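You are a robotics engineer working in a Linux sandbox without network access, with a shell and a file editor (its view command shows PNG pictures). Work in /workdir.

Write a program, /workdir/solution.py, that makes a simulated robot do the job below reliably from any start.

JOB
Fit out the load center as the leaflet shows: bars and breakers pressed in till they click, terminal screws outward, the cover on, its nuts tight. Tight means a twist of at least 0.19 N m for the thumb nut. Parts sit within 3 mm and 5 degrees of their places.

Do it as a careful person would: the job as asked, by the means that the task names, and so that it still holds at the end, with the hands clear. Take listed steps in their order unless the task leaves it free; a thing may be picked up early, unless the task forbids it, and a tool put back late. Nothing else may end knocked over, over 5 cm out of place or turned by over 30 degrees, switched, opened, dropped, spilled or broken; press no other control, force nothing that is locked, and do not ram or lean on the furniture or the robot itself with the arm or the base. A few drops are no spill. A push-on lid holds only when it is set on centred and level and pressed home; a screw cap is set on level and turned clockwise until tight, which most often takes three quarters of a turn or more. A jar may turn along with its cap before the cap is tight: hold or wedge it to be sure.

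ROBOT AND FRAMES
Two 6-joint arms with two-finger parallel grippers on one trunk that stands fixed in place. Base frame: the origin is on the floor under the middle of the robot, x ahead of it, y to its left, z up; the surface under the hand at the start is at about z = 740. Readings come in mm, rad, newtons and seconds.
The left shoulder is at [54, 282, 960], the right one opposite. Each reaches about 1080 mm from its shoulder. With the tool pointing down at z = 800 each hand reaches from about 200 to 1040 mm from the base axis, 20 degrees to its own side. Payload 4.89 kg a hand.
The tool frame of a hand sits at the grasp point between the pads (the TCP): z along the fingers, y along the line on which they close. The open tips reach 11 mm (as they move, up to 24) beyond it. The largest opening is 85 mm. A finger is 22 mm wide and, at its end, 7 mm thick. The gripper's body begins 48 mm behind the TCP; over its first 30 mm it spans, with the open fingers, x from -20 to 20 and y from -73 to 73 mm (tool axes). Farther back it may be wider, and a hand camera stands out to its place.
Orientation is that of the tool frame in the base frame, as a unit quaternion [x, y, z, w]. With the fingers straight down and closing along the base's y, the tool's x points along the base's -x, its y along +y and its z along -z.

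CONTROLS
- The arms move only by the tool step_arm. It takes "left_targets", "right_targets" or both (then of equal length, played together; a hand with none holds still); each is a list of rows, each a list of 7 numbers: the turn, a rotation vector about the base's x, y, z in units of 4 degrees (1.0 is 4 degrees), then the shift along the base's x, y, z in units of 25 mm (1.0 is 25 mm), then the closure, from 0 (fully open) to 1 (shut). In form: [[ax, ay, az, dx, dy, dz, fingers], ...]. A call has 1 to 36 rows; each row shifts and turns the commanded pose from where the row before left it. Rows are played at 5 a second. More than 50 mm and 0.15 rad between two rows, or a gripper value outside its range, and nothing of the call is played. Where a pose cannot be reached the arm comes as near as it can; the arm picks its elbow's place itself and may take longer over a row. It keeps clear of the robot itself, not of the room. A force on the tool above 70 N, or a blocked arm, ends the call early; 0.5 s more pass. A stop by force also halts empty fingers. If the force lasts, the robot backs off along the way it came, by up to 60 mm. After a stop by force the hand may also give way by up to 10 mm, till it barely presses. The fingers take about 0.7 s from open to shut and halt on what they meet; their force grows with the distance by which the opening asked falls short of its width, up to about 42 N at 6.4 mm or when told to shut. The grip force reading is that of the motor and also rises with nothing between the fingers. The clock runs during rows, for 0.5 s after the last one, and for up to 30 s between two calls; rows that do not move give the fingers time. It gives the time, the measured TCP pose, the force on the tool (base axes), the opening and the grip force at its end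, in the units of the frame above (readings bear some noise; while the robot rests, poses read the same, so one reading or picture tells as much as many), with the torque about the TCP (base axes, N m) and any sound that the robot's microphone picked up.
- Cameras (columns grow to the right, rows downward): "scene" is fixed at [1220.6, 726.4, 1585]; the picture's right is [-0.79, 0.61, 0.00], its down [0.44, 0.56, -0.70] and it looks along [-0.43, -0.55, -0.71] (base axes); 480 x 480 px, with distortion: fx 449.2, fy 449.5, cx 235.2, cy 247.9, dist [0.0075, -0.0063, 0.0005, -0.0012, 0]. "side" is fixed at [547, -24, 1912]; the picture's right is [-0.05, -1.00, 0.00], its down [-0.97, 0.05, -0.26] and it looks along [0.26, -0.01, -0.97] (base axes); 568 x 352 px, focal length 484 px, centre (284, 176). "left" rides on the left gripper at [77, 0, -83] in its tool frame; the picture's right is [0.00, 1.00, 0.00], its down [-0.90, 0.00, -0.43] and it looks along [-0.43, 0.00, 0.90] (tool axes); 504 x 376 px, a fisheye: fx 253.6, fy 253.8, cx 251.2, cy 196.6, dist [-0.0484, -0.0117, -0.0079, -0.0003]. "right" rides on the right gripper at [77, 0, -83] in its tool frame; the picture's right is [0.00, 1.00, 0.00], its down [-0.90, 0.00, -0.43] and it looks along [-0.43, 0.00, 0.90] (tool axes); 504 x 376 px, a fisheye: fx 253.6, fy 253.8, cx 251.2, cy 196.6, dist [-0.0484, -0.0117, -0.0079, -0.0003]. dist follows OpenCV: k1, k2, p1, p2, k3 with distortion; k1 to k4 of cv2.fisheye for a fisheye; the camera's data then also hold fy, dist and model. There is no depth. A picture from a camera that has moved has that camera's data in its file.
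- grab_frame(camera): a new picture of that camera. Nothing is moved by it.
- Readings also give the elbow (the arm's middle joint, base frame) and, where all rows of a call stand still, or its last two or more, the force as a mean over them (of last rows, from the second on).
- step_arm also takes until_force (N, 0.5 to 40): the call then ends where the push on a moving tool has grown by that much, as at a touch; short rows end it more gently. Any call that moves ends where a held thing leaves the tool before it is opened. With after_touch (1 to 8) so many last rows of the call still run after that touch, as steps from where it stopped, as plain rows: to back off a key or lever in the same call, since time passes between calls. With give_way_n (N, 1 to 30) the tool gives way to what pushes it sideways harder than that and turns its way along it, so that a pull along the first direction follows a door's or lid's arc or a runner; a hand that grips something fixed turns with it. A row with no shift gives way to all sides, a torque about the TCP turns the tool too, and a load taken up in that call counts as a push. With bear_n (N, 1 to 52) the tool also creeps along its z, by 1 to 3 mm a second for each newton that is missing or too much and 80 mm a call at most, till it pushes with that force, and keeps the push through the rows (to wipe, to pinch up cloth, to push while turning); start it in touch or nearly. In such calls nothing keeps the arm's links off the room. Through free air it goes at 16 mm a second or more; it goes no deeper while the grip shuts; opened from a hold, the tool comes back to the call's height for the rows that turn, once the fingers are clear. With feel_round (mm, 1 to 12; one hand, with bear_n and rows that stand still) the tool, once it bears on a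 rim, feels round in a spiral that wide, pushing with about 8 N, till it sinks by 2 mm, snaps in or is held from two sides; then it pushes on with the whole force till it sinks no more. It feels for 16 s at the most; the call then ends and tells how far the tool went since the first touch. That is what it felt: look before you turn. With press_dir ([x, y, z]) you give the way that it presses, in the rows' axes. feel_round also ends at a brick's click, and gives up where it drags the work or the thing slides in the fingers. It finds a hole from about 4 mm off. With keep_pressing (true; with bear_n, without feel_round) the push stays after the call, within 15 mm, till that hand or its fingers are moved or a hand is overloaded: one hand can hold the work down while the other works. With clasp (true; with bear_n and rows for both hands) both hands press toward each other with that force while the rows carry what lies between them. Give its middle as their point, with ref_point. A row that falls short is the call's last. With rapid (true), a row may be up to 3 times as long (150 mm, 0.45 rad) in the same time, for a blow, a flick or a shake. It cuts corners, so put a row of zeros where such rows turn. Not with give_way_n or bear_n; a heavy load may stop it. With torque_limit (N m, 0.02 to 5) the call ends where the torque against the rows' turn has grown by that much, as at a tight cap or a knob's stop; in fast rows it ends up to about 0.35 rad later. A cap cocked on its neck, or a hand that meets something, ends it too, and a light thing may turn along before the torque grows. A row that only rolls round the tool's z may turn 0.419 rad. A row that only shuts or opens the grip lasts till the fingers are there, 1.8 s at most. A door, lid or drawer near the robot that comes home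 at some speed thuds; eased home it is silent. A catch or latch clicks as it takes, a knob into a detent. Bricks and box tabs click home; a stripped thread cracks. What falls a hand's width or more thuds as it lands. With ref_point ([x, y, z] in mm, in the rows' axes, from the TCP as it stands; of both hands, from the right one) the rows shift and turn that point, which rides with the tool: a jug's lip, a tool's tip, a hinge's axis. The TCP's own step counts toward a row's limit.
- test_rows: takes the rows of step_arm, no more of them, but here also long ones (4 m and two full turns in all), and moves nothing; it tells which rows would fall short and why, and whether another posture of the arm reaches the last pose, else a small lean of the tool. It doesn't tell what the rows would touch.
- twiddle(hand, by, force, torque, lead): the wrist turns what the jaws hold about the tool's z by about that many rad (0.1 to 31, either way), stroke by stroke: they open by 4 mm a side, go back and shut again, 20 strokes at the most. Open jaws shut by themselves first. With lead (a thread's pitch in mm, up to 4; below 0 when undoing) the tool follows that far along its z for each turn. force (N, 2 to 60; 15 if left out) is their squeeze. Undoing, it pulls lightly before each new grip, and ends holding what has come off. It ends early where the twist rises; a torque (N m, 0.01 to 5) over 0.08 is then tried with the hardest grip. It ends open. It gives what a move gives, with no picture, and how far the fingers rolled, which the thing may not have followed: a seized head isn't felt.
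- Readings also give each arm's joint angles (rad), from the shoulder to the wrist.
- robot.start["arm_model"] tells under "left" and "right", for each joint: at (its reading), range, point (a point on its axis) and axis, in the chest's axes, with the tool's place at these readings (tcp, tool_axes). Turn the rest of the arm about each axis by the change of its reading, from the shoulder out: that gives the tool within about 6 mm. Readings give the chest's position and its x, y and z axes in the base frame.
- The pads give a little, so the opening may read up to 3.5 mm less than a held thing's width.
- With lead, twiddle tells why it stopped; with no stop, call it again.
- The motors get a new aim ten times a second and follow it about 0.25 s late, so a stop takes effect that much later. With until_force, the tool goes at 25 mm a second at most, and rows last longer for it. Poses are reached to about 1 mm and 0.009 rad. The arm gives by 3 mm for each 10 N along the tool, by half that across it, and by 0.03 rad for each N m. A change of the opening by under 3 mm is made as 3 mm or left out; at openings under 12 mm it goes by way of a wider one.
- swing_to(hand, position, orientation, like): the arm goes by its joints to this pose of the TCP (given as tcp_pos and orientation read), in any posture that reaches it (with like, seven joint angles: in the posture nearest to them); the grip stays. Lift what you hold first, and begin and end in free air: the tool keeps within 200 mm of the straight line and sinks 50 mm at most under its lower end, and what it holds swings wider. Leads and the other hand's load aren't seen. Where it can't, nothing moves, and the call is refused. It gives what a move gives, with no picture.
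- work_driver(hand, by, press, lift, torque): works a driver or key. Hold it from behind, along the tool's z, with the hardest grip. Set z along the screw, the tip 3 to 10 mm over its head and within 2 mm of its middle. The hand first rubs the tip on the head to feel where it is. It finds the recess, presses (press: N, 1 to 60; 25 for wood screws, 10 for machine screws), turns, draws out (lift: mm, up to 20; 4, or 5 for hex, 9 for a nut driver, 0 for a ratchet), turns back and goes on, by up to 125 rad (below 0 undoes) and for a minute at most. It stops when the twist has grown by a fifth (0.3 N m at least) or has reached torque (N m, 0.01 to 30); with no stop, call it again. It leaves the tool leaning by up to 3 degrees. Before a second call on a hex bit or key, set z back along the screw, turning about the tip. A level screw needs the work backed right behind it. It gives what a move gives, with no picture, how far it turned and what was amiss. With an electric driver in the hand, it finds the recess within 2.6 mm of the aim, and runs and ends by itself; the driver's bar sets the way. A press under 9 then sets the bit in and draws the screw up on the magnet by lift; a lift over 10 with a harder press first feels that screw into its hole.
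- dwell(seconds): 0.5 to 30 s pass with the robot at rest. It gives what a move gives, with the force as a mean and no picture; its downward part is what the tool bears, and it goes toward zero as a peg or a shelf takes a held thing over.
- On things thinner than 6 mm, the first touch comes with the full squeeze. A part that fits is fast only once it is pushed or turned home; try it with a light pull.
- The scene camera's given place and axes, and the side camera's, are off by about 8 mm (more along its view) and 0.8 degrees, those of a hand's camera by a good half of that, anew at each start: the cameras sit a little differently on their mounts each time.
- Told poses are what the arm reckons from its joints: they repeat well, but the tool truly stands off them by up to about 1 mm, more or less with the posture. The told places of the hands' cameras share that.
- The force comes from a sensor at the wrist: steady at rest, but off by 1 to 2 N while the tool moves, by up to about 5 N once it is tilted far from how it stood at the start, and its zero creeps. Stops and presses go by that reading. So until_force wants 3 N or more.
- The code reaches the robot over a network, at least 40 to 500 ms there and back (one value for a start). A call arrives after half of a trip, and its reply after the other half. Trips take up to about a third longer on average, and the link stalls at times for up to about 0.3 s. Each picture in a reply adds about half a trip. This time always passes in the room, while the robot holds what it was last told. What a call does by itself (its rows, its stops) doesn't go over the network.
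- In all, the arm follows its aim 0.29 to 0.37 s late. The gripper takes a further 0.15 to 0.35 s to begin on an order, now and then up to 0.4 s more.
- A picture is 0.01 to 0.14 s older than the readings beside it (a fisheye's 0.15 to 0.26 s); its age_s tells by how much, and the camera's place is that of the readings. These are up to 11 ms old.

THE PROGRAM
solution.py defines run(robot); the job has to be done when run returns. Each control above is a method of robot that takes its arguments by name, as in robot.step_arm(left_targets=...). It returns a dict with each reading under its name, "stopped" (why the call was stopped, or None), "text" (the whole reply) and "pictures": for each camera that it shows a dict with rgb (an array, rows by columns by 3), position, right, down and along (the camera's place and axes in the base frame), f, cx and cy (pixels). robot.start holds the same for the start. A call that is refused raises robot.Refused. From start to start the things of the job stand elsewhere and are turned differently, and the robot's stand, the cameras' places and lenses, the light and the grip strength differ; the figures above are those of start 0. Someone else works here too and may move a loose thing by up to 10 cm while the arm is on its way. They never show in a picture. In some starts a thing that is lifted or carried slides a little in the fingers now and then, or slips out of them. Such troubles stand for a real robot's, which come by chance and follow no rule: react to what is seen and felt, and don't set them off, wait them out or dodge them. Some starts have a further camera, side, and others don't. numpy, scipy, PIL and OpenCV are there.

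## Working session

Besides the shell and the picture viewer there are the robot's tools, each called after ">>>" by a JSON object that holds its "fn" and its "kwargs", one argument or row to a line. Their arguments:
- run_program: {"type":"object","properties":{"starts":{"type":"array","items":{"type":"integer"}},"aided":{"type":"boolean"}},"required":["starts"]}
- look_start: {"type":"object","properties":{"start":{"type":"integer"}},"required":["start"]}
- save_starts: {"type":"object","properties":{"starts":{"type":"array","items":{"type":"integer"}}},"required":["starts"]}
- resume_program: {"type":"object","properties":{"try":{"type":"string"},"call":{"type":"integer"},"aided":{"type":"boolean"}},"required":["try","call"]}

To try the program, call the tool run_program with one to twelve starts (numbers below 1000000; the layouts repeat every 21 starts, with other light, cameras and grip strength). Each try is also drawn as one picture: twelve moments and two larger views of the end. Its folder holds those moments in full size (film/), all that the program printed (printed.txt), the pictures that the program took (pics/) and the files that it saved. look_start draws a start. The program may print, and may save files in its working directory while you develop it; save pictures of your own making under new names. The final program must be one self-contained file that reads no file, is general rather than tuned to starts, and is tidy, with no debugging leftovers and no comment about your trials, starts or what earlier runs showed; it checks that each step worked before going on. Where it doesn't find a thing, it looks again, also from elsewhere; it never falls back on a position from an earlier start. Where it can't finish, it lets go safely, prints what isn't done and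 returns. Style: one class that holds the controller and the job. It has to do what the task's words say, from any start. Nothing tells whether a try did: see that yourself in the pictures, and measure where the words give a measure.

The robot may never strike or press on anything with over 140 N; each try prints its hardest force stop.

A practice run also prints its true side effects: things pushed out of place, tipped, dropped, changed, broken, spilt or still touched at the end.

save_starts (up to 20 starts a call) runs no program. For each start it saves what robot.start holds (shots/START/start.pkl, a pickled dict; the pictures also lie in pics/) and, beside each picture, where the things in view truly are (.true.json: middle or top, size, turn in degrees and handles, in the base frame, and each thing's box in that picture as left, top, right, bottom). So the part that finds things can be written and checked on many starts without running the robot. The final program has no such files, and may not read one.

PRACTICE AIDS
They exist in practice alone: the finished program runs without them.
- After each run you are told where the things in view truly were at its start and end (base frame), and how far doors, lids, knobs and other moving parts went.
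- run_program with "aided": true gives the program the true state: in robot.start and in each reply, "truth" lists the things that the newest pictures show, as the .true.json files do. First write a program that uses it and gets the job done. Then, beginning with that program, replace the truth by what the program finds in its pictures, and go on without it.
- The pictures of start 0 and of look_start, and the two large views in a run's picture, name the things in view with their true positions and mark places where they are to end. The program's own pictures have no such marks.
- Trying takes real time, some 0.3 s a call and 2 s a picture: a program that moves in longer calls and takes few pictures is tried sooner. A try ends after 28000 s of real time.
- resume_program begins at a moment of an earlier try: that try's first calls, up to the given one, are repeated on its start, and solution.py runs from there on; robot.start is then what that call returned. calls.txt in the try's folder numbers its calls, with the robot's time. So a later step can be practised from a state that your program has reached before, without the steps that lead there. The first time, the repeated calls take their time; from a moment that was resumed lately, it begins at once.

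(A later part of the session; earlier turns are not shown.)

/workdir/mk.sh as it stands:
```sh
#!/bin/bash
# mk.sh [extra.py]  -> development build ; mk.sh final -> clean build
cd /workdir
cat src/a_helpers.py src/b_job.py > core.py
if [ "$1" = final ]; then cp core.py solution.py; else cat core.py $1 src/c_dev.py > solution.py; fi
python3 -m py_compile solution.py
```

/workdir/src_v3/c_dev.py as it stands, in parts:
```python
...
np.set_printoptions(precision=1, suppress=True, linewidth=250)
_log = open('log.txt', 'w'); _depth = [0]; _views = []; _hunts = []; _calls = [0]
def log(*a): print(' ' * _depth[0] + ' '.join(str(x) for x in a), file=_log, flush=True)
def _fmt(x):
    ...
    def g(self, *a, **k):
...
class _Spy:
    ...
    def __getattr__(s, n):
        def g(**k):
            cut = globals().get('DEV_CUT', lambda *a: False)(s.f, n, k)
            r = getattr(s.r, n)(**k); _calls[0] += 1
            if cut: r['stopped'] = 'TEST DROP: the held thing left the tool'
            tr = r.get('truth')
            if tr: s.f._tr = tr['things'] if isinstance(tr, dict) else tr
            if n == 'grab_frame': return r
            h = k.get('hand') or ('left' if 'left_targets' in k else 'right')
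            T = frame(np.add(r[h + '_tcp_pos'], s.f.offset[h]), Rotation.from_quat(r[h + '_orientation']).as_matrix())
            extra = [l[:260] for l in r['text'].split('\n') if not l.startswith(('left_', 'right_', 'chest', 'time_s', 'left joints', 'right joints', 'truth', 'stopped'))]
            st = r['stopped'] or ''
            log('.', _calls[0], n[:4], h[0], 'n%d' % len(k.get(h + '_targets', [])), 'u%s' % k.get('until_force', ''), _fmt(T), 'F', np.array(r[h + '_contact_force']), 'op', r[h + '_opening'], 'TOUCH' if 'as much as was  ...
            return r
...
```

```bash
cd /workdir && sed -n 1,430p src/b_job.py
```

```text
# ------------------------------------------------------------------------------- parts and grips

STANCES = [nudge(), nudge(rx=90), nudge(rx=-90), nudge(ry=90), nudge(ry=-90), nudge(rx=180)]
TURNS_TO_UPRIGHT = {'breaker': (0, 1, 1, 1, 1, 2), 'bar': (0, 2, 2, 1, 1, 2), 'nut': (0, 1, 1, 1, 1, 2), 'cover': (0,)}


def thing(shape, pose, quality=1., alike=1.):
    return SimpleNamespace(shape=shape, pose=pose, quality=quality, alike=alike)


def apart(part, point):
    return np.linalg.norm((centre(part) - point)[:2])


def within(part, point, margin=4.):
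    return (np.abs(move(inv(part.pose), point) - part.shape.middle) < part.shape.half + margin).all()


def clash(one, other):
    """Whether two things would fill the same space; the cover leaves room for things on top of it."""
    return (one.shape is COVER) == (other.shape is COVER) and (within(one, centre(other)) or within(other, centre(one)))


def resting(shape, turn, spot):
    """The pose of a thing that rests, turned so, with its middle over a spot on the table."""
    offset = np.r_[turn[:2, :3] @ shape.middle, (shape.corners @ turn[2, :3]).min()]
    return frame(spot - offset, turn[:3, :3])


def assess(views, shape, guess, leeway=6., free=(0, 1, 5)):
    """The thing near a guessed pose, with the quality of the match."""
    pose, matched = refine(views, shape, guess, leeway, free)
    alike, in_sight = np.mean([resemblance(view, shape, pose) for view in views], 0)
    return thing(shape, pose, matched * min(1, alike / .5) * min(1, in_sight / .7), alike)


def merit(part):
    return part.quality + part.alike / 2


def worth(part):
    return merit(part) + part.explains


def identify(view, shape, guess):
    """The upright thing near a guessed pose, whichever way round it stands."""
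    starts = {'breaker': [nudge(rz=turn) for turn in (0, 90, 180, 270)], 'bar': [nudge(x) for x in (0, 6, -6, 12, -12)]}
    return max((assess([view], shape, guess @ start) for start in starts.get(shape.family, [nudge()])), key=merit)


def laid_flat(shape, pose, ground):
    """The pose in which a thing lies once it has settled on the side that is nearest to the table."""
    up = pose[2, :3]
    axis = np.sign(up) * (np.arange(3) == np.abs(up).argmax())
    turn = Rotation.align_vectors([up], [axis])[0].as_matrix()
    return resting(shape, pose[:3, :3] @ turn, np.r_[move(pose, shape.middle)[:2], ground])


def identify_fallen(sights, shape, guesses, ground, floor):
    """The thing near the guessed poses, whichever way it lies: flat on the table, or on what the floor map holds."""
    views, props, middle = [view for view, _ in sights], widened(floor, 4), frame(shape.middle)

    def judged(pose, free=(0, 1, 5)):
        part = assess(views, shape, pose, 5, free)
        part.explains = agreement(sights, shape, part.pose[None, :3, :3], part.pose[None, :3, 3], 400, floor)[0]
        return part
    starts = {'breaker': [nudge(rz=180)], 'bar': [nudge(rx=roll) for roll in range(45, 360, 45)], 'nut': [nudge(rx=180)]}
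    tipped = max((judged(pose, range(6)) for pose in guesses), key=worth)
    variants = [tipped.pose @ middle @ start @ inv(middle) for start in [nudge(), *starts.get(shape.family, [])]]
    tipped = max([tipped] + [judged(pose, range(6)) for pose in variants], key=worth)
    flat = max((judged(laid_flat(shape, pose, ground)) for pose in variants + guesses[:1]), key=worth)
    skin = move(tipped.pose, shape.skin.points)
    propped = (under(props, skin) > skin[:, 2] - 6).any()
    return tipped if worth(tipped) > worth(flat) + (.08 if propped else .35) else flat


@cache
def hull(opening):
    """Points on the outside of the hand and its camera."""
    blocks = np.vstack([gripper(opening), block((64, 102), 15, (-112, -72), BLACK),
                        block((37, 64), 6, (-130, -100), BLACK), block((-56, -37), 18, (-122, -76), BLACK)])
    return np.vstack([surface(blocks, 5.).points, *map(corners, blocks)])


def relief(parts):
    """A map of how high the parts reach, with a cell for each mm; MAP_CORNER is where it begins."""
    heights = np.zeros(MAP_SIZE, np.float32)
    blocks = [move(part.pose, corners(row)) for part in parts for row in part.shape.blocks]
    for points in sorted(blocks, key=lambda points: points[:, 2].max()):
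        cv2.fillConvexPoly(heights, cv2.convexHull(np.int32(np.round(points[:, :2] - MAP_CORNER))[:, ::-1].copy()), points[:, 2].max())
    return heights


def widened(heights, by):
    return cv2.dilate(heights, cv2.getStructuringElement(cv2.MORPH_ELLIPSE, (2 * by + 1, 2 * by + 1)))


def under(heights, points):
    cells = np.clip(np.round(points[..., :2] - MAP_CORNER).astype(int), 0, np.array(MAP_SIZE) - 1)
    return heights[cells[..., 0], cells[..., 1]]


def lean_of(tool):
    return np.degrees(np.arccos(np.clip(-tool[2, 2], -1, 1)))


def grip(point, turn, width, gap, reach, pitch=0, ahead=0, spare=2.5, final=False, roll=0, foot=0):
    """A way to take a thing: the pads close along its y, turned by turn, with their tips reach beyond a point.

    The hand leans by pitch about the closing line and may stay higher by spare. With roll, the pads tip
    the upright thing by that much as they close, over an edge that lies foot from its middle.
    A final grip is one with which the thing may be fitted.
    """
    tool = frame(point) @ turn @ nudge(ry=180 - pitch) @ frame((ahead, 0, reach - tip(width)))
    rolled = np.eye(4)
    if roll:
        rise = point[2] * np.cos(np.radians(roll)) + foot * abs(np.sin(np.radians(roll)))
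        rolled = turn @ nudge(z=rise, rx=roll) @ frame((0, 0, -point[2])) @ inv(turn)
    return SimpleNamespace(tool=tool, rolled=rolled, roll=roll, width=width, opening=min(width + 2 * gap, OPEN), spare=spare,
                           final=final, cost=abs(roll) * foot / 8 + abs(ahead) / 2 - gap)


def grips(shape):
    sides, ends, faces = ([nudge(rx=rx, rz=rz) for rx, rz in turns] for turns in
                          (((0, 0), (0, 180)), ((0, 90), (0, -90)), ((90, 0), (-90, 0))))
    around = range(-180, 180, 5)
    if shape.family == 'breaker':
        return ([grip((0, 0, 49), turn, 44, 6, 3.2 - abs(pitch) / 5, pitch, final=True, roll=roll, foot=38)
                 for turn in ends for roll in (0, 6, -6) for pitch in range(-15, 16, 5)] +
                [grip((0, 0, 30), turn, 2 * shape.half[1], gap, -4, pitch, ahead, 5, abs(pitch) < 26 and not ahead)
                 for turn in sides for pitch in around for gap in (3, 5.5) for ahead in (0, 8, -8, 16, -16, 26, -26)] +
                [grip((0, 0, 26), turn, 76, 4.5, 4, pitch, ahead, 6) for turn in ends for pitch in around for ahead in (0, 8, -8)] +
                [grip((side * x, 0, width / 2), turn, width, gap, 4, -side * pitch, 0, 7)
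                 for turn in faces for gap in (3, 5.5) for pitch in range(0, 181, 10)
                 for shoulder in [23.5 + np.abs(along(pitch)) @ (11, 4)]
                 for side, x, width in ((-1, 12, 57), (-1, shoulder, 45), (1, shoulder, 45.5))])
    if shape.family == 'bar':
        return ([grip((0, 0, 12), turn, 12, 8, 3.4, pitch, final=True, roll=roll, foot=6)
                 for turn in sides for pitch in range(-30, 31, 5) for roll in range(-35, 36, 5)] +
                [grip((x, 0, 10.5), turn, width, gap, 3.4, pitch, 0, spare)
                 for turns, width, spare in ((sides, 12, 4), (faces, 20.5, 7)) for turn in turns
                 for pitch in around for gap in (3, 6.5) for x in (0, 24.6, -24.6, 40, -40)])
    if shape.family == 'nut':
        return [grip((0, 0, 9), nudge(rz=turn), 26, gap, 5, pitch, ahead, 4, not pitch and not ahead)
                for turn in range(0, 360, 15) for pitch in around[::2] for gap in (4, 8) for ahead in (0, 7, -7)]
    return [grip((0, 0, 31), turn, 11.5, 10, 17.5, spare=5, final=True) for turn in ends]


def stances(shape, hold, width):
    """The ways in which a hand can put down a thing that it holds at a pose, best first.

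    Each has a cost, the thing's stance, and the little that it sinks where the fingers meet the table first.
    """
    ways = []
    for stance, turns in zip(STANCES, TURNS_TO_UPRIGHT[shape.family]):
        tool = resting(shape, stance, 0) @ inv(hold)
        if lean_of(tool) < MOST_LEAN and abs(tool[2, 1]) < .3 and move(tool, (102, 0, -72))[2] > 6:
            sink = max(0, .5 - tool[2, 3] - (hull(round(width)) @ tool[2, :3]).min())
            ways += [(100 * turns + lean_of(tool) ** 2 / 80 + 3 * sink, stance, sink)] * bool(sink < 5)
    return sorted(ways, key=lambda way: way[0])


# -------------------------------------------------------------------------------------- the job

def seat(shape, x, y, z, yaw=0, bias=(0, 0)):
    """A place in the box; bias is the side on which there is more room for the thing going in."""
    return SimpleNamespace(shape=shape, pose=nudge(x, y, z, rz=yaw), bias=np.array(bias, float))


def breaker_row(side, shapes):
    seats, edge = [], 3 * PITCH
    for shape in shapes:
        width = 2 * shape.half[1] + 1.2
        seats.append(seat(shape, side * 41, edge - width / 2, 14, 90 - side * 90, (side * .6, -.3 if seats else 0)))
        edge -= width
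    return seats


LEAFLET = [seat(NEUTRAL, 0, -106, 31), seat(GROUND, 0, -142.3, 31), seat(MAIN, 0, 122.1, 14),
           *breaker_row(1, [DOUBLE, B20, B15, TANDEM, B20]), *breaker_row(-1, [B20, B15, DOUBLE, TANDEM, B15]),
           seat(COVER, 0, 0, RIM),
           *[seat(NUT, x, y, RIM + 2.6) for x, y in STUDS]]
SIDES = {'left': 1, 'right': -1}
OPEN = 85.
PLATE = 13.4
TABLE = 740.
MAP_CORNER, MAP_SIZE = (300, -750), (1000, 1500)
BALL = surface(np.array([block(1, 1, 1, GREY)], float), .4).points
BALL = BALL / np.linalg.norm(BALL, axis=1, keepdims=True)
MOST_LEAN = 62
GOOD = .72           # the quality from which a match in a picture is believed
NUT_TORQUE = .28


class Fitter:
    """Moves the arms, keeps track of the loose parts, and fits them in the order of the leaflet."""

    def __init__(self, robot):
        self.robot = robot
        self.reading = robot.start
        self.offset = dict.fromkeys(SIDES, 0.)      # makes both arms agree on where the box is
        self.aim = {hand: self.tool(hand) for hand in SIDES}
        self.jaws = dict.fromkeys(SIDES, OPEN)
        self.camera, self.grips = {}, {}
        self.box, self.box_views, self.ground = None, [], TABLE
        self.loose, self.phantoms, self.memories, self.misses = [], [], [], []
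        self.held, self.inside = None, None
        self.todo = list(LEAFLET)

    # ------------------------------------------------------------------------------------ arms

    def tool(self, hand):
        return frame(np.add(self.reading[hand + '_tcp_pos'], self.offset[hand]),
                     Rotation.from_quat(self.reading[hand + '_orientation']).as_matrix())

    def force(self, hand):
        return np.array(self.reading[hand + '_contact_force'], float)

    def take_reading(self, reply):
        self.reading = reply
        if self.held:
            heard = ' '.join(line for line in reply['text'].splitlines() if line.startswith('heard'))
            self.held.clicked |= 'snap' in heard or 'click' in heard
            self.held.lost |= 'left the tool' in (reply['stopped'] or '')

    def posture(self, hand, pose):
        """How the arm stands for a pose of the tool: its stretch, its bearing, the last joint and the wrist's housings."""
        side, fingers = SIDES[hand], pose[:3, 2]
        shoulder = np.add(self.robot.start['chest position'], [60, 420 * side, 0])
        wrist = pose[:3, 3] - 242 * fingers
        heading = bearing(wrist - shoulder) + side * np.degrees(np.arcsin(134 / max(np.hypot(*(wrist - shoulder)[:2]), 134)))
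        across = np.r_[along(heading + 90), 0]
        ahead = np.cross(fingers, across) / np.linalg.norm(np.cross(fingers, across))
        housings = np.array([wrist, wrist - 100 * ahead, wrist - 100 * ahead + side * 134 * across])
        return SimpleNamespace(stretch=np.linalg.norm(housings[2] - shoulder), heading=heading, housings=housings,
                               roll=bearing(pose[:3, 0] @ np.c_[-ahead, np.cross(fingers, ahead)]))

    def reaches(self, hand, *poses):
        postures = [self.posture(hand, pose) for pose in poses]
        return all(250 < posture.stretch < 814 and abs(posture.roll) < 166 for posture in postures)

    def outside(self, hand, pose, opening):
        """Points on the outside of the hand and the wrist at a pose of the tool."""
        return np.vstack([move(pose, hull(round(opening))), *[middle + 60 * BALL for middle in self.posture(hand, pose).housings]])

    def way(self, hand, start, goal, pace):
        """The poses of the rows that lead from start to goal without winding up the wrist."""
        ends = []
        for pose in (start, goal):
            (yaw, lean), posture = tool_angles(pose), self.posture(hand, pose)
            unwound = posture.heading + posture.roll
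            ends.append(np.r_[pose[:3, 3], unwound + wrap(yaw - unwound), lean])
        count = int(max(np.linalg.norm((ends[1] - ends[0])[:3]) / pace, np.linalg.norm((ends[1] - ends[0])[3:]) / 6.5)) + 1
        return [tool_pose(point[:3], point[3], point[4:]) for point in np.linspace(*ends, count + 1)[1:]]

    def go(self, hand, *goals, pace=45., touch=None):
        """Move through the goals at pace mm a row, or till a touch of that force. True if it got there."""
        poses = [self.aim[hand]]
        for goal in goals:
            poses += self.way(hand, poses[-1], goal, pace)
        rows = [[*unnudge(pose @ inv(last))[3:] / 4, *(pose - last)[:3, 3] / 25, 1 - self.jaws[hand] / OPEN]
                for last, pose in zip(poses, poses[1:])]
        guard = {'until_force': touch} if touch else {}
        for first in range(0, len(rows), 36):
            self.take_reading(self.robot.step_arm(**{hand + '_targets': np.array(rows[first:first + 36]).tolist()}, **guard))
            if self.reading['stopped'] or 'out of reach' in self.reading['text']:
                self.aim[hand] = self.tool(hand)
                if "on the row's line" in (self.reading['stopped'] or ''):
                    line, rest = (poses[-1] - poses[-2])[:3, 3], (poses[-1] - self.aim[hand])[:3, 3]
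                    self.aim[hand] = frame(-line * (line @ rest) / (line @ line + 1e-9)) @ poses[-1]
                return False
        self.aim[hand] = poses[-1]
        return True

    def settle(self, hand, goal):
        """In free air, come to rest at the goal, making up for any drift of the commanded pose."""
        for _ in range(4):
            self.go(hand, goal)
            miss = unnudge(inv(goal) @ self.tool(hand))
            if np.linalg.norm(miss[:3]) < 1.2 and np.abs(miss[3:]).max() < .7:
                break
            self.go(hand, goal)
            if np.linalg.norm((goal - self.tool(hand))[:3, 3]) > 1.2 or np.abs(miss[3:]).max() > .7:
                self.aim[hand] = self.tool(hand)

    def set_jaws(self, hand, opening):
        self.jaws[hand] = opening
        self.go(hand, self.aim[hand])

    def skyline(self):
        """The height at which things pass over all that stands on the table."""
        return 14 + max([TABLE + 79] + [move(part.pose, part.shape.corners)[:, 2].max() for part in self.others()])

    def over(self, hand, *poses):
        """The least height of the tool at which the hand clears the skyline in all these poses.

        A held thing is carried no higher than it takes to clear what stands below.
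        """
        poses = [at_height(pose, 0) for pose in poses]
        points = np.vstack([self.outside(hand, pose, min(self.jaws[hand], 44)) for pose in poses])
        if not (self.held and self.held.hand == hand):
            return self.skyline() - points[:, 2].min()
        points = np.vstack([points, *(move(pose @ self.held.pose, self.held.shape.skin.points) for pose in poses)])
        tops = under(widened(relief(self.others()), 18), points)
        return (np.maximum(tops, self.ground + 10) + 14 - points[:, 2]).max()

    def above(self, hand, pose):
        """The pose from which to come down to this one, the way the pads run."""
        up = np.eye(3)[2] - pose[2, 1] * pose[:3, 1]
        return frame(up / up[2] * max(0, self.over(hand, pose) - pose[2, 3])) @ pose

    def travel(self, hand, goal):
        """Up, across over everything on the table, and to the goal; the other hand makes room first."""
        for other in SIDES:
            if other != hand and np.linalg.norm((self.aim[other] - self.rest(other))[:3, 3]) > 30:
                self.cross(other, self.rest(other))
        return self.cross(hand, goal)

    def cross(self, hand, goal):
        height = self.over(hand, self.aim[hand], *self.way(hand, self.aim[hand], goal, 20))
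        way = [at_height(pose, max(pose[2, 3], height)) for pose in (self.aim[hand], goal)]
        return self.go(hand, *way, goal, pace=30 if self.held else 45)

    @staticmethod
    def rest(hand):
        return tool_pose((500, 520 * SIDES[hand], TABLE + 230))

    # ---------------------------------------------------------------------------------- seeing

    def look(self, hand):
        picture = self.robot.grab_frame(camera=hand)['pictures'][hand]
        u, _, vt = np.linalg.svd(np.array([picture['right'], picture['down'], picture['along']], float).T)
        view = SimpleNamespace(raw=picture['rgb'], rgb=balance(picture['rgb']), f=np.array([picture['f'], picture['fy']]),
                               c=np.array([picture['cx'], picture['cy']]), k=np.array(picture['dist']), hand=hand,
                               tool=frame(self.tool(hand)[:3, 3], u @ vt @ MOUNT[:3, :3].T))
        view.pose = view.tool @ self.camera.get(hand, MOUNT)
        view.free = free_pixels(view, self.camera.get(hand), self.reading[hand + '_opening'])
        view.behind = np.tile(np.float32([*TAN, 1e4]), (*view.free.shape, 1))
        return view

    def look_from(self, hand, pose):
        self.travel(hand, pose)
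        self.go(hand, pose)
        return self.look(hand)

    def vantage(self, hand, point, yaw, height):
        """The least leaning pose, at a height and within reach, in which the fingers aim at a point; or None."""
        heading = self.posture(hand, tool_pose(point)).heading
        for lean in range(0, 41, 8):
            pose = tool_pose(point, yaw, lean * along(heading))
            pose = pose @ frame((0, 0, (height - point[2]) / pose[2, 2]))
            if self.reaches(hand, pose):
                return pose
        return None

    def calibrate(self, hand):
        """Find how the camera sits on the hand, from the fingers and the box, and where the box stands."""
        for spot in ((470, 0), (400, 0), (470, 80 * SIDES[hand])):
            self.camera.pop(hand, None)
            fingers = []
            for opening in (43., OPEN):
                self.jaws[hand] = opening
                fingers.append((self.look_from(hand, tool_pose((*spot, TABLE + 140))), gripper(self.reading[hand + '_opening'])))
            offset, matched = fit_edges(fingers, lambda v: [inv(MOUNT @ nudge(*v))] * 2, np.zeros(6),
                                        (6, 6, 6, .3, .3, .3), (30, 20, 12, 6, 3, 2), 1.5)
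            self.camera[hand] = MOUNT @ nudge(*offset)
            if matched < GOOD:
                continue
            view = self.look_from(hand, tool_pose((spot[0] + 290, spot[1], TABLE + 250)))
            guesses = [refine([view], BOX, guess, 10) for _, guess in search(view, BOX, TABLE, view.tool[:3, 3], 300)[:3]]
            pose, matched = max(guesses, key=lambda guess: guess[1], default=(None, 0))
            if matched < .6:
                continue
            views = [view] + [self.look_from(hand, tool_pose(pose[:3, 3] + [-10, 0, 160], yaw)) for yaw in (120, 60, -120, -60, 0)]
            pose = at_height(pose, self.feel_height(hand, move(pose, (-52, 0, PLATE))) - PLATE)

            def poses_of(v):
                camera = MOUNT @ nudge(*v[:6])
                return [inv(camera)] * 2 + [inv(each.tool @ camera) @ pose @ nudge(*v[6:9], rz=v[9]) for each in views]
            values, matched = fit_edges(fingers + [(each, BOX.blocks) for each in views], poses_of, np.r_[offset, 0, 0, 0, 0],
                                        (6, 6, 6, .5, .5, .5, 10, 10, .02, 3), (6, 4, 3, 2, 2))
            if matched > .6:
                self.camera[hand] = MOUNT @ nudge(*values[:6])
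                pose = pose @ nudge(*values[6:9], rz=values[9])
                self.box = self.box or thing(BOX, pose)
                self.ground = self.box.pose[2, 3]
                self.offset[hand] = (self.box.pose - pose)[:3, 3]
                self.aim[hand] = frame(self.offset[hand]) @ self.aim[hand]
                self.box_views += [altered(each, pose=frame(self.offset[hand]) @ each.tool @ self.camera[hand]) for each in views]
                return True
        return False

    def feel_height(self, hand, point):
        """The height of the surface near a point, by a light touch with the fingertips."""
        self.jaws[hand] = 20.
        tool = tool_pose(point + [0, 0, tip(20)])
        self.travel(hand, raised(tool, 25))
        self.go(hand, raised(tool, -20), pace=2, touch=3)
        self.go(hand, raised(self.aim[hand], -1.5))
        height = self.tool(hand)[2, 3] - tip(self.reading[hand + '_opening'])
        self.go(hand, raised(tool, 25))
        return height

    def fitted(self):
        """The box and what is in it so far."""
        done = LEAFLET[:len(LEAFLET) - len(self.todo)]
        return [self.box] + [thing(place.shape, self.box.pose @ place.pose) for place in done] if self.box else []

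    def others(self, *parts):
        """All that stands on the table but these parts."""
        return [other for other in self.loose if all(other is not part for part in parts)] + self.fitted()

    def wanted(self):
        return list({place.shape.name: place.shape for place in self.todo}.values())

    def spot(self, view, middle, radius):
        """The upright loose parts that the view shows on the table round a point."""
        found = []
        for shape in self.wanted():
            plain = without_glare(view, shape)
            guesses = [guess for _, guess in search(plain, shape, self.ground, middle, radius)
                       if not within(self.box, guess[:3, 3])][:6]
            guesses += [at_height(part.pose, self.ground) for part in self.loose
                        if part.shape is shape and part.pose[2, 2] > .999 and apart(part, middle) < 30]
            found += [identify(plain, shape, guess) for guess in guesses]
        return [part for part in found if part.quality > GOOD and not within(self.box, centre(part), 8)
                and not any(phantom.shape is part.shape and apart(phantom, centre(part)) < 8 and part.quality < phantom.quality + .08
                            for phantom in self.phantoms)]
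```

```bash
cd /workdir && sed -n 431,840p src/b_job.py; cat tmp/e_inj.py
```

```text
    def note(self, found):
        """Take the best of the things found in place of what was thought to stand there."""
        kept = []
        for part in sorted(found, key=merit, reverse=True):
            if not any(clash(other, part) for other in kept):
                kept.append(part)
        covers = [part for part in kept + self.loose if part.shape is COVER]
        kept = [part for part in kept if part.shape is COVER or not any(within(cover, centre(part), 0) for cover in covers)]
        self.loose = kept + [old for old in self.loose if not any(clash(new, old) for new in kept)]
        return kept

    def forget(self, *parts):
        self.loose = [other for other in self.loose if all(other is not part for part in parts)]

    def lacks(self, shape):
        return sum(part.shape is shape for part in self.loose) < sum(place.shape is shape for place in self.todo)

    def survey(self, shift=0):
        """Look over the whole table afresh; shift picks other places to look from."""
        views = []
        for hand, side in SIDES.items():
            self.cross(hand, self.above(hand, self.aim[hand]))
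            self.jaws[hand] = OPEN
            for x, y, lean in ((610, 110, 0), (650, 400, 0), (800, 270, 0), (840, 490, 0), (1010, 400, 20), (990, 170, 25)):
                views.append(self.look_from(hand, tool_pose((x - abs(shift), side * (y + shift), TABLE + 230), 0, (lean, 0))))
        self.loose = []
        self.note([part for view in views for part in self.spot(view, view.pose[:3, 3] + [60, 0, 0], 240)])
        for shape in self.wanted():
            for part in self.hunt(shape, views, (780, 0), 700, 8)[:3] + [self.box] if self.lacks(shape) else []:
                if self.lacks(shape):
                    self.examine(shape, centre(part))
        if not self.memories and not any(map(self.lacks, self.wanted())):
            self.memories = [with_backdrop(view, self.others(), self.ground) for view in views + self.box_views]

    def against_known(self, view, part):
        """The view as it serves to find a part among all the others."""
        return with_backdrop(view, self.others(part), self.ground, self.memories)

    def hunt(self, shape, views, middle, radius, count):
        """Up to count things of a shape, however they lie, that would explain what the known ones don't; best first."""
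        sights = [(view, evidence(view, shape)) for view in (self.against_known(view, thing(shape, None)) for view in views)]
        floor, found = cv2.erode(relief(self.others()), np.ones((3, 3), np.uint8)), []
        for clue, paint in clues(sights, shape, np.r_[middle[:2], self.ground], radius)[:count]:
            nearest = sorted(sights, key=lambda sight: -sight[0].pose[:3, 2] @ (clue - sight[0].pose[:3, 3])
                             / np.sum((clue - sight[0].pose[:3, 3]) ** 2))[:4]
            if not any(within(part, clue, 10) and part.quality > GOOD + .15 for part in found):
                guesses = rummage(nearest, shape, clue, paint, self.ground, floor)
                found.append(identify_fallen(nearest, shape, guesses, self.ground, floor))
        found = sorted([part for part in found if part.explains > .02 and part.quality > .15], key=worth, reverse=True)
        return [part for k, part in enumerate(found) if not any(clash(part, better) for better in found[:k])]

    def look_round(self, point, turns):
        """Views of a point from several sides, by the hand that is nearer to it."""
        point = np.r_[point[:2], self.ground + 20]
        hand = min(SIDES, key=lambda hand: self.posture(hand, tool_pose(point)).stretch)
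        heading = self.posture(hand, tool_pose(point)).heading
        poses = [self.vantage(hand, point, heading + turn, self.skyline() + 60) for turn in turns]
        self.cross(hand, self.above(hand, self.aim[hand]))
        self.jaws[hand] = OPEN
        return [self.look_from(hand, pose) for pose in poses if pose is not None]

    def examine(self, shape, point):
        """Look from all sides for a thing near a point, however it lies, and note the things round it. Returns it or None."""
        self.loose = [part for part in self.loose if part.shape is not shape or apart(part, point) > 20]
        for count, turns in enumerate(((120, 0, -120), (-150, -50, 50, 150), (90, -30, -150))):
            views = self.look_round(point, turns)
            if len(views) < 2:
                return None
            self.note([part for view in views for part in self.spot(view, point, 160) if part.shape is not shape])
            part = next(iter(self.hunt(shape, views, point, 220, 4)), None)
            if part and apart(part, point) > 70:
                point = centre(part)
            elif count or part and part.quality > GOOD + .08:
                break
        if part is None or part.quality < GOOD - .15:
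            return None
        self.forget(*[other for other in self.loose if clash(part, other)])
        self.loose.append(part)
        return part

    # -------------------------------------------------------------------------------- planning

    def seat_pose(self, hand, place, hold, width):
        """The tool's pose for fitting a thing held so, with room to let go of it; or None."""
        turns = range(0, 360, 15 if place.shape is NUT else 360 // place.shape.symmetry)
        tools = [self.box.pose @ place.pose @ nudge(rz=turn) @ inv(hold) for turn in turns]
        for tool in sorted(tools, key=lambda tool: abs(self.posture(hand, tool).roll)):
            if self.reaches(hand, tool, raised(tool, 90 - place.pose[2, 3])):
                points = self.outside(hand, tool, width + 6)
                if (points[:, 2] > under(self.inside, points)).all():
                    return tool
        return None

    def ways_to_take(self, shape):
        """The grips for a shape, each with the cost of putting it down from there."""
        if shape.name not in self.grips:
            ways = [(way, stances(shape, inv(way.tool), way.width)) for way in grips(shape)]
            self.grips[shape.name] = [(way, downs[0][0]) for way, downs in ways if downs]
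        return self.grips[shape.name]

    def plan(self, part, place, limit=1e3, without=()):
        """The best hand and grip for a part: one that can fit it, else one that can stand it up or bring it nearer.

        Each further grip that the part will need adds 100 to the cost, which has to stay under the limit.
        """
        upright, options = part.pose[2, 2] > .9986, []
        for way, onward in self.ways_to_take(part.shape):
            tool = part.pose @ way.rolled @ way.tool
            if -tool[2, 2] > np.cos(np.radians(MOST_LEAN)) and abs(tool[2, 1]) < .75 and (upright or not way.roll):
                final = way.final and upright and place is not None
                options.append((way.cost + lean_of(tool) ** 2 / 80 + onward + 100 * (not final), way, tool, final))
        heights = relief(self.others(part, *without))
        maps = {penalty: widened(heights, margin) for penalty, margin in ((0, 8), (15, 5), (25, 3), (35, 2), (150, 1))}
        rise, best = self.skyline() - TABLE, None
        for least, way, tool, final in sorted(options, key=lambda option: option[0]):
            for hand in SIDES:
                if least > limit or not self.reaches(hand, tool, raised(tool, rise)):
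                    continue
                points, posture = self.outside(hand, tool, way.opening), self.posture(hand, tool)
                lifts = {penalty: max(0, (np.maximum(under(tops, points), self.ground) + 1.5 - points[:, 2]).max())
                         for penalty, tops in maps.items()}
                risk, lift = min((penalty + 3 * lift + 1e3 * (lift > way.spare), lift) for penalty, lift in lifts.items())
                hold = inv(raised(tool, lift)) @ part.pose @ way.rolled
                direct = final and lift < 2.5 and self.seat_pose(hand, place, hold, way.width) is not None
                risk += 60 * sum(np.abs(unnudge(inv(miss) @ tool)).max() < 14 for miss in self.misses)
                cost = least + risk + 100 * (final and not direct) + abs(posture.roll) / 20 + posture.stretch / 100
                if cost < limit:
                    best = SimpleNamespace(part=part, place=place, hand=hand, grip=way, tool=raised(tool, lift),
                                           hold=hold, direct=direct, cost=cost)
                    limit = cost
        return best

    def due(self, place):
        """The parts to deal with next: those that have fallen into the box or onto it, else those that suit the place."""
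        return ([part for part in self.loose if under(self.inside, centre(part))] or
                [part for part in self.loose if part.shape is place.shape])

    def choose(self, place):
        """The best plan for one of the parts that are due; if all are hemmed in, one to move a neighbour."""
        parts = self.due(place)
        plans = [plan for part in parts if (plan := self.plan(part, place if part.shape is place.shape else None))]
        for part in parts * (not plans):
            near = sorted(self.loose, key=lambda other: apart(other, centre(part)) - other.shape.half.max())[:6]
            near = [other for other in near if other is not part]
            count = next((count for count in range(1, len(near) + 1) if self.plan(part, None, without=near[:count])), 0)
            plans += [plan for other in near[:count][::-1] if (plan := self.plan(other, None))][:1]
        return min(plans, key=lambda plan: plan.cost - 100 * min(plan.part.quality, .85), default=None)

    def plan_drag(self, part):
        """The hand, and the tool's first and last pose, for dragging a part by its top toward open space; or None."""
        heights, skin = relief(self.others(part)), move(part.pose, part.shape.skin.points)
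        tops, crowding = widened(heights, 3), cv2.GaussianBlur(np.maximum(heights, self.ground), (0, 0), 20)
        top = skin[np.linalg.norm(skin[:, :2] - centre(part)[:2], axis=1) < 9, 2].max()
        ways = []
        for shift in np.insert(30 * along(np.arange(0, 360, 30)).T, 2, 0, 1):
            blocked = np.mean([under(heights, skin + share * shift) > skin[:, 2] + 2 for share in (.3, .6, 1)])
            cost = 300 * blocked + under(crowding, skin + shift).mean()
            cost += 20 * sum(np.linalg.norm(miss[:3, 3] - centre(part) - shift) < 20 for miss in self.misses)
            for share, lean, toward, yaw in product((0, .3), (0, 15, 30), range(0, 360, 45), range(-180, 180, 30)):
                tool = tool_pose(np.r_[centre(part)[:2], top] + share * shift, yaw, lean * along(toward)) @ frame((0, 0, -tip(0)))
                ways += [(cost + lean / 4 + 10 * share + abs(yaw) / 100, tool, shift)] * (lean > 0 or toward == 0)
        for (_, tool, shift), hand in product(sorted(ways, key=lambda way: way[0]), SIDES):
            poses = tool, frame(shift) @ tool
            if self.reaches(hand, *poses, raised(tool, 90)):
                points = np.vstack([self.outside(hand, pose, 0) for pose in poses])
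                if (points[:, 2] > under(tops, points)).all():
                    return hand, *poses
        return None

    def free_spots(self, stance, sink):
        """Poses of the held thing and of the tool for putting it down in a stance: near, and with room round it."""
        held, heights = self.held, relief(self.others())
        cells = np.moveaxis(np.indices(MAP_SIZE), 0, -1) + MAP_CORNER
        tops, free = widened(heights, 8), cv2.distanceTransform(np.uint8((heights == 0) & on_table(cells)), cv2.DIST_L2, 3)
        goal = tool_pose(move(self.box.pose, (*held.place.pose[:2, 3], 110)) if held.place else centre(self.box))
        hands = [hand for hand in SIDES if self.reaches(hand, goal)] or list(SIDES)
        spots = np.array([move(self.box.pose, (x, y, 0)) for x in range(-310, 150, 40) for y in range(-480, 481, 40)])
        stretch = np.array([min(self.posture(hand, tool_pose(spot + [0, 0, 130])).stretch for hand in hands) for spot in spots])
        room, most = (held.shape.half[0] + 70, 790) if stance[2, 2] > .9 else (130, 660)
        costs = np.linalg.norm(spots - self.aim[held.hand][:3, 3], axis=1) / 6 + np.maximum(stretch - most, 0) * 3
        costs -= np.minimum(under(free, spots), room)
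        ways = []
        for k in np.argsort(costs)[:60]:
            for pose in (resting(held.shape, nudge(rz=turn) @ stance, spots[k]) for turn in range(0, 360, 30)):
                tool = raised(pose @ inv(held.pose), sink)
                ways.append((costs[k] + abs(self.posture(held.hand, tool).roll) / 8, pose, tool))
        for _, pose, tool in sorted(ways, key=lambda way: way[0]):
            if self.reaches(held.hand, tool, raised(tool, 95)) and under(free, move(pose, held.shape.skin.points)).min() > 20:
                points = self.outside(held.hand, tool, held.grip.opening)
                if (points[:, 2] > under(tops, points) + 6).all():
                    yield pose, tool

    def free_spot(self):
        """The tool's pose for putting the held thing down as upright as can be, where its next grip is easy."""
        held, fallback = self.held, []
        for cost, stance, sink in stances(held.shape, held.pose, held.grip.width):
            for pose, tool in islice(self.free_spots(stance, sink), 30):
                if not held.place or self.plan(thing(held.shape, pose), held.place, cost // 100 * 100 + 85):
                    return tool
                fallback.append(tool)
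        return (fallback + [held.origin])[0]

    # -------------------------------------------------------------------------------- handling

    def holds(self):
        """Whether the fingers still stand on something."""
        hand = self.held.hand
        return not self.held.lost and self.reading[hand + '_opening'] > self.jaws[hand] + 1.5

    def check(self, plan):
        """Look closely at the part of a plan. Returns it as it lies now, or None if it isn't there."""
        hand, part = plan.hand, plan.part
        self.jaws[hand] = plan.grip.opening
        pose = self.above(hand, plan.tool)
        if lean_of(pose) > 25:
            better = self.vantage(hand, centre(part), tool_angles(pose)[0], self.skyline() + 40)
            pose = pose if better is None else better
        view = self.look_from(hand, pose)
        if part.pose[2, 2] > .999 and part.pose[2, 3] < self.ground + 1:
            found = [new for new in self.note(self.spot(view, centre(part), 130)) if new.shape is part.shape]
        else:
            found = [new for new in [assess([self.against_known(view, part)], part.shape, part.pose)] if new.quality > GOOD - .08]
            self.loose += found
        self.forget(part)
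        return next((new for new in found if apart(new, centre(part)) < 20), None)

    def pick(self, plan):
        """Look closely at the part, take it and lift it. True if it was in the hand."""
        for _ in range(3):
            last = plan
            part = self.check(plan) or self.examine(plan.part.shape, centre(plan.part))
            if part is None:
                self.phantoms.append(last.part)
            plan = part and self.plan(part, last.place)
            if plan is None:
                return False
            if plan.hand == last.hand and apart(part, centre(last.part)) < 10:
                break
        hand, way = plan.hand, plan.grip
        self.jaws[hand] = way.opening
        start = self.above(hand, plan.tool)
        self.travel(hand, start)
        self.settle(hand, start)
        if self.go(hand, plan.tool, pace=5, touch=6) or self.tool(hand)[2, 3] < plan.tool[2, 3] + 2:
            self.set_jaws(hand, max(0, way.width - 8))
            if abs(self.reading[hand + '_opening'] - way.width) < 4:
                self.held = SimpleNamespace(hand=hand, shape=part.shape, grip=way, place=plan.place, direct=plan.direct,
                                            origin=plan.tool, pose=plan.hold, lost=False, clicked=False)
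                self.forget(part)
                self.go(hand, at_height(self.aim[hand], self.over(hand, self.aim[hand])), pace=12)
                return True
            self.set_jaws(hand, way.opening)
        self.go(hand, start, pace=15)
        self.phantoms.append(part)
        self.misses.append(plan.tool)
        self.examine(part.shape, centre(part))
        return False

    def drag(self, place):
        """Shift a fallen part that no grip suits, with the shut fingertips, and look at it again. True if there was one."""
        for part in self.due(place):
            plan = (part.shape is NUT or part.pose[2, 2] < .99) and self.plan_drag(part)
            if plan:
                hand, first, last = plan
                self.cross(hand, self.above(hand, self.aim[hand]))
                self.jaws[hand] = 0.
                self.travel(hand, self.above(hand, first))
                if not self.go(hand, raised(first, -12), pace=4, touch=4):
                    self.go(hand, raised(self.aim[hand], -1.5))
                    self.go(hand, frame((last - first)[:3, 3]) @ self.aim[hand], pace=3, touch=14)
                self.go(hand, self.above(hand, self.aim[hand]), pace=10)
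                self.misses.append(frame(centre(part) + (last - first)[:3, 3]))
                self.examine(part.shape, centre(part))
                return True
        return False

    def let_go(self, gap=OPEN):
        """Ease off the push, open the fingers by no more than gap a side, and rise."""
        hand, opening = self.held.hand, min(self.held.grip.opening, self.held.grip.width + 2 * gap)
        self.held = None
        self.go(hand, at_height(self.aim[hand], max(self.aim[hand][2, 3], self.tool(hand)[2, 3] - 1)))
        self.set_jaws(hand, opening)
        self.go(hand, self.above(hand, self.aim[hand]), pace=15)

    def set_down(self):
        """Put the held thing down on a free spot. True if it was still in the hand."""
        held, hand = self.held, self.held.hand
        tool = self.free_spot()
        self.travel(hand, self.above(hand, tool))
        if self.holds() and self.go(hand, raised(tool, 12), pace=5, touch=6):
            self.go(hand, raised(tool, -10), pace=1.5, touch=3)
        if not self.holds():
            return False
        self.loose.append(thing(held.shape, laid_flat(held.shape, self.tool(hand) @ held.pose, self.ground)))
        self.phantoms = [phantom for phantom in self.phantoms if apart(phantom, centre(self.loose[-1])) > 30]
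        self.let_go()
        return True

    def recover(self):
        """Look for a thing that has slipped out of the fingers, first under the hand."""
        shape, point = self.held.shape, move(self.tool(self.held.hand) @ self.held.pose, self.held.shape.middle)
        self.let_go()
        if self.examine(shape, point) is None:
            self.survey()

    def lower(self, place, slack, play, force):
        """Set the held thing on its place, each time a little shifted, by up to play; yields when it gets within slack."""
        held, hand = self.held, self.held.hand
        nominal = self.seat_pose(hand, place, held.pose, held.grip.width)
        self.travel(hand, self.above(hand, nominal))
        shifts = [ring * play / 2 * along(angle) for ring, step in ((0, 360), (1, 60), (2, 36)) for angle in range(0, 360, step)]
        height = self.aim[hand][2, 3]
        for shift in shifts:
            tool = frame(self.box.pose[:3, :3] @ [*(place.bias + shift), 0]) @ nominal
            if self.holds():
                self.settle(hand, at_height(tool, height))
            held.weight = self.force(hand)
            if self.holds() and (height < tool[2, 3] + 24 or self.go(hand, raised(tool, 20), pace=4, touch=5)):
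                self.go(hand, raised(tool, -6), pace=2, touch=4)
            self.push(force, tool[2, 3] + slack)
            if held.clicked or self.holds() and self.tool(hand)[2, 3] < tool[2, 3] + slack:
                yield tool
            if not self.holds():
                return
            height = self.tool(hand)[2, 3] + 5
            self.go(hand, at_height(self.aim[hand], height))

    def push(self, force, floor=0.):
        """Push down step by step, giving way to the sides, till a click, that force or the floor height."""
        hand = self.held.hand
        for _ in range(16):
            felt = self.force(hand) - self.held.weight
            if self.held.clicked or felt[2] > force or self.tool(hand)[2, 3] < floor or not self.holds():
                break
            aside = np.where(np.abs(felt[:2]) > 2, np.clip(felt[:2] * .15, -1, 1), 0)
            if not self.go(hand, frame((*aside, -3)) @ self.aim[hand]):
                break

    def click_in(self, place):
        for _ in self.lower(place, 8, 2.4, 16):
            self.push(55)
            if self.held.clicked:
                return True
        return False

    def put_cover_on(self, place):
        for tool in self.lower(place, 7, 2, 8):
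            self.push(8)
            return self.holds()
        return False

    def twist(self, way, ending):
        """Turn the nut on (way 1) or off (way -1) till the robot tells of that ending."""
        hand = self.held.hand
        for _ in range(5):
            self.take_reading(self.robot.twiddle(hand=hand, by=31 * way, force=15, torque=NUT_TORQUE * (2 - way), lead=1. * way))
            self.aim[hand], self.jaws[hand] = self.tool(hand), self.reading[hand + '_opening']
            if self.reading['stopped']:
                break
        return ending in (self.reading['stopped'] or '')

    def screw_on(self, place):
        """Set the nut on its stud, run it down till it is tight, and feel that it sits on the cover."""
        hand = self.held.hand
        for tool in self.lower(place, 13, 1.8, 6):
            self.go(hand, raised(tool, -2), pace=2, touch=3)
            if self.twist(1, 'rose to the torque'):
                top = move(self.box.pose @ place.pose, 2 * NUT.middle)
                return self.feel_height(hand, top) < top[2] + 3
            break
        return False

    def fit(self, place):
        """Fetch a part for the place and fit it. True once it is fast."""
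        method = {'cover': self.put_cover_on, 'nut': self.screw_on}.get(place.shape.family, self.click_in)
        shifts, self.inside, self.misses = [0, 50, -50], widened(relief(self.fitted()), 2), []
        for _ in range(16):
            plan = self.choose(place)
            if plan is None:
                if self.drag(place):
                    continue
                if not shifts:
                    return False
                self.survey(shifts.pop(0))
            elif self.pick(plan):
                if self.holds() and self.held.direct and method(place):
                    self.let_go(3)
                    return True
                if not (self.holds() and self.set_down()):
                    self.recover()
        return False

    def run(self):
        try:
            if all(self.calibrate(hand) for hand in SIDES):
                while self.todo and self.fit(self.todo[0]):
                    self.todo.pop(0)
        except self.robot.Refused as refusal:
            print('A call was refused:', refusal)
        if self.held and not self.set_down():
            self.let_go()
        for hand in SIDES:
            self.cross(hand, self.rest(hand))
        if self.todo:
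            print('Not fitted:', ', '.join(place.shape.name for place in self.todo))


def run(robot):
    Fitter(robot).run()

_rng = np.random.default_rng(); _quota = [0]
def DEV_CUT(f, name, k):
    if name != 'step_arm' or not f.held or not _quota[0] or 'until_force' in k: return False
    rows = k.get(f.held.hand + '_targets')
    if not rows or len(rows) < 7 or np.abs(np.array(rows)[:, 3:5]).sum() < 3 or _rng.random() < .25: return False
    _quota[0] -= 1; at = int(_rng.integers(1, len(rows) - 1)); rows = rows[:at + 3]
    for row in rows[at:]: row[6] = max(0, 1 - (f.held.grip.width + 20) / OPEN)
    k[f.held.hand + '_targets'] = rows; f.jaws[f.held.hand] = min(OPEN, f.held.grip.width + 20)
    return True
def DEV_RUN(f):
    assert all(f.calibrate(hand) for hand in SIDES)
    while f.todo:
        _quota[0] = int(_rng.random() < .7)
        ok = f.fit(f.todo[0]); log('RESULT', ok, f.todo[0].shape.name)
        if not ok: print('failed', f.todo[0].shape.name, _calls[0])
        f.todo.pop(0)
    for hand in SIDES: f.cross(hand, f.rest(hand))
```

```bash
cd /workdir && cp -r src src_v4 && python3 - <<'E'
s=open('src/c_dev.py').read()
s=s.replace("""        def g(**k):
            cut =""","""        def g(**k):
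            if _time.time() - _t0 > globals().get('DEV_CAP', 2700): raise TimeoutError('cap')
            cut =""")
s=s.replace("_calls = [0]\n","_calls = [0]; _t0 = _time.time()\n",1)
open('src/c_dev.py','w').write(s)
E
echo "DEV_MORE=['drag','twist']" > tmp/e_more.py; ./mk.sh tmp/e_more.py
```

```text
(no output)
```

>>> {"fn": "run_program", "kwargs": {
  "starts": [2,3],
  "aided": true
}}

```text
start 2: the program ran to its end; ended at 2291 s after 830 calls; force stops 0; side effects: none; picture: runs/017_start2/film.png
truly, at the start (base frame, mm): panel cover middle [746.0, 392.0, 759.0], turned -95.0 degrees; double breaker middle [973.0, -239.0, 773.0], turned -77.0 degrees; branch breaker middle [850.0, -300.0, 773.0], turned -102.0 degrees; branch breaker middle [626.0, -362.0, 773.0], turned -118.0 degrees; branch breaker middle [875.0, -434.0, 773.0], turned -72.0 degrees; branch breaker middle [640.0, -176.0, 773.0], turned -117.0 degrees; branch breaker middle [773.0, -423.0, 773.0], turned -71.0 degrees; branch breaker middle [747.0, -243.0, 773.0], turned -91.0 degrees; double breaker middle [974.0, -414.0, 773.0], turned -84.0 degrees; branch breaker middle [626.0, -267.0, 773.0], turned -79.0 degrees; branch breaker middle [729.0, -290.0, 773.0], turned -96.0 degrees; main breaker middle [956.0, -324.0, 773.0], turned -71.0 degrees; neutral bar middle [909.0, 244.0, 750.0], turned -7.0 degrees; ground bar middle [962.0, 295.0, 750.0], turned 21.0 degrees; thumb nut middle [1018.0, 144.0, 747.0], turned -100.0 degrees; thumb nut middle [1029.0, 195.0, 747.0], turned -108.0 degrees
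truly, at the end (base frame, mm): panel cover middle [819.0, -2.0, 821.0], turned -90.0 degrees; double breaker middle [779.0, 0.0, 787.0], turned 90.0 degrees; branch breaker middle [779.0, 65.0, 787.0], turned 90.0 degrees; branch breaker middle [861.0, -13.0, 787.0], turned -90.0 degrees; branch breaker middle [861.0, -39.0, 787.0], turned -90.0 degrees; branch breaker middle [861.0, 13.0, 787.0], turned -90.0 degrees; branch breaker middle [779.0, -66.0, 787.0], turned 91.0 degrees; branch breaker middle [779.0, -39.0, 787.0], turned 90.0 degrees; double breaker middle [861.0, 52.0, 787.0], turned -89.0 degrees; branch breaker middle [779.0, 39.0, 787.0], turned 90.0 degrees; branch breaker middle [861.0, -66.0, 787.0], turned -90.0 degrees; main breaker middle [820.0, 122.0, 787.0], turned -90.0 degrees; neutral bar middle [820.0, -106.0, 781.0], turned 90.0 degrees; ground bar middle [820.0, -142.0, 781.0], turned 90.0 degrees; thumb nut middle [723.0, -152.0, 812.0], turned -72.0 degrees; thumb nut middle [917.0, 152.0, 812.0], turned -114.0 degrees
left 0 pics 64 cpu 165 real 1674

start 3: the program ran to its end; ended at 2976 s after 1169 calls; force stops 0; side effects: none; picture: runs/017_start3/film.png
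truly, at the start (base frame, mm): panel cover middle [772.0, 421.0, 759.0], turned -90.0 degrees; double breaker middle [1022.0, -218.0, 773.0], turned -54.0 degrees; branch breaker middle [845.0, -304.0, 773.0], turned -97.0 degrees; branch breaker middle [624.0, -261.0, 773.0], turned -75.0 degrees; branch breaker middle [866.0, -424.0, 773.0], turned -81.0 degrees; branch breaker middle [729.0, -217.0, 773.0], turned -86.0 degrees; branch breaker middle [698.0, -425.0, 773.0], turned -55.0 degrees; branch breaker middle [893.0, -223.0, 773.0], turned -110.0 degrees; double breaker middle [1021.0, -398.0, 773.0], turned -82.0 degrees; branch breaker middle [745.0, -317.0, 773.0], turned -79.0 degrees; branch breaker middle [843.0, -363.0, 773.0], turned -108.0 degrees; main breaker middle [1029.0, -316.0, 773.0], turned -90.0 degrees; neutral bar middle [949.0, 254.0, 750.0], turned -14.0 degrees; ground bar middle [975.0, 446.0, 750.0], turned 2.0 degrees; thumb nut middle [1011.0, 142.0, 747.0], turned -117.0 degrees; thumb nut middle [1012.0, 226.0, 747.0], turned -100.0 degrees
truly, at the end (base frame, mm): panel cover middle [820.0, 0.0, 821.0], turned -90.0 degrees; double breaker middle [779.0, 0.0, 787.0], turned 90.0 degrees; branch breaker middle [861.0, -66.0, 787.0], turned -90.0 degrees; branch breaker middle [779.0, 39.0, 787.0], turned 90.0 degrees; branch breaker middle [861.0, -39.0, 787.0], turned -90.0 degrees; branch breaker middle [861.0, 13.0, 787.0], turned -90.0 degrees; branch breaker middle [861.0, -13.0, 787.0], turned -90.0 degrees; branch breaker middle [779.0, -39.0, 787.0], turned 90.0 degrees; double breaker middle [861.0, 52.0, 787.0], turned -90.0 degrees; branch breaker middle [779.0, -66.0, 787.0], turned 89.0 degrees; branch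 breaker middle [779.0, 65.0, 787.0], turned 90.0 degrees; main breaker middle [820.0, 122.0, 787.0], turned -90.0 degrees; neutral bar middle [820.0, -106.0, 781.0], turned -90.0 degrees; ground bar middle [820.0, -142.0, 781.0], turned -90.0 degrees; thumb nut middle [917.0, 152.0, 812.0], turned -135.0 degrees; thumb nut middle [917.0, -152.0, 812.0], turned -145.0 degrees
left 0 pics 76 cpu 229 real 2322
```

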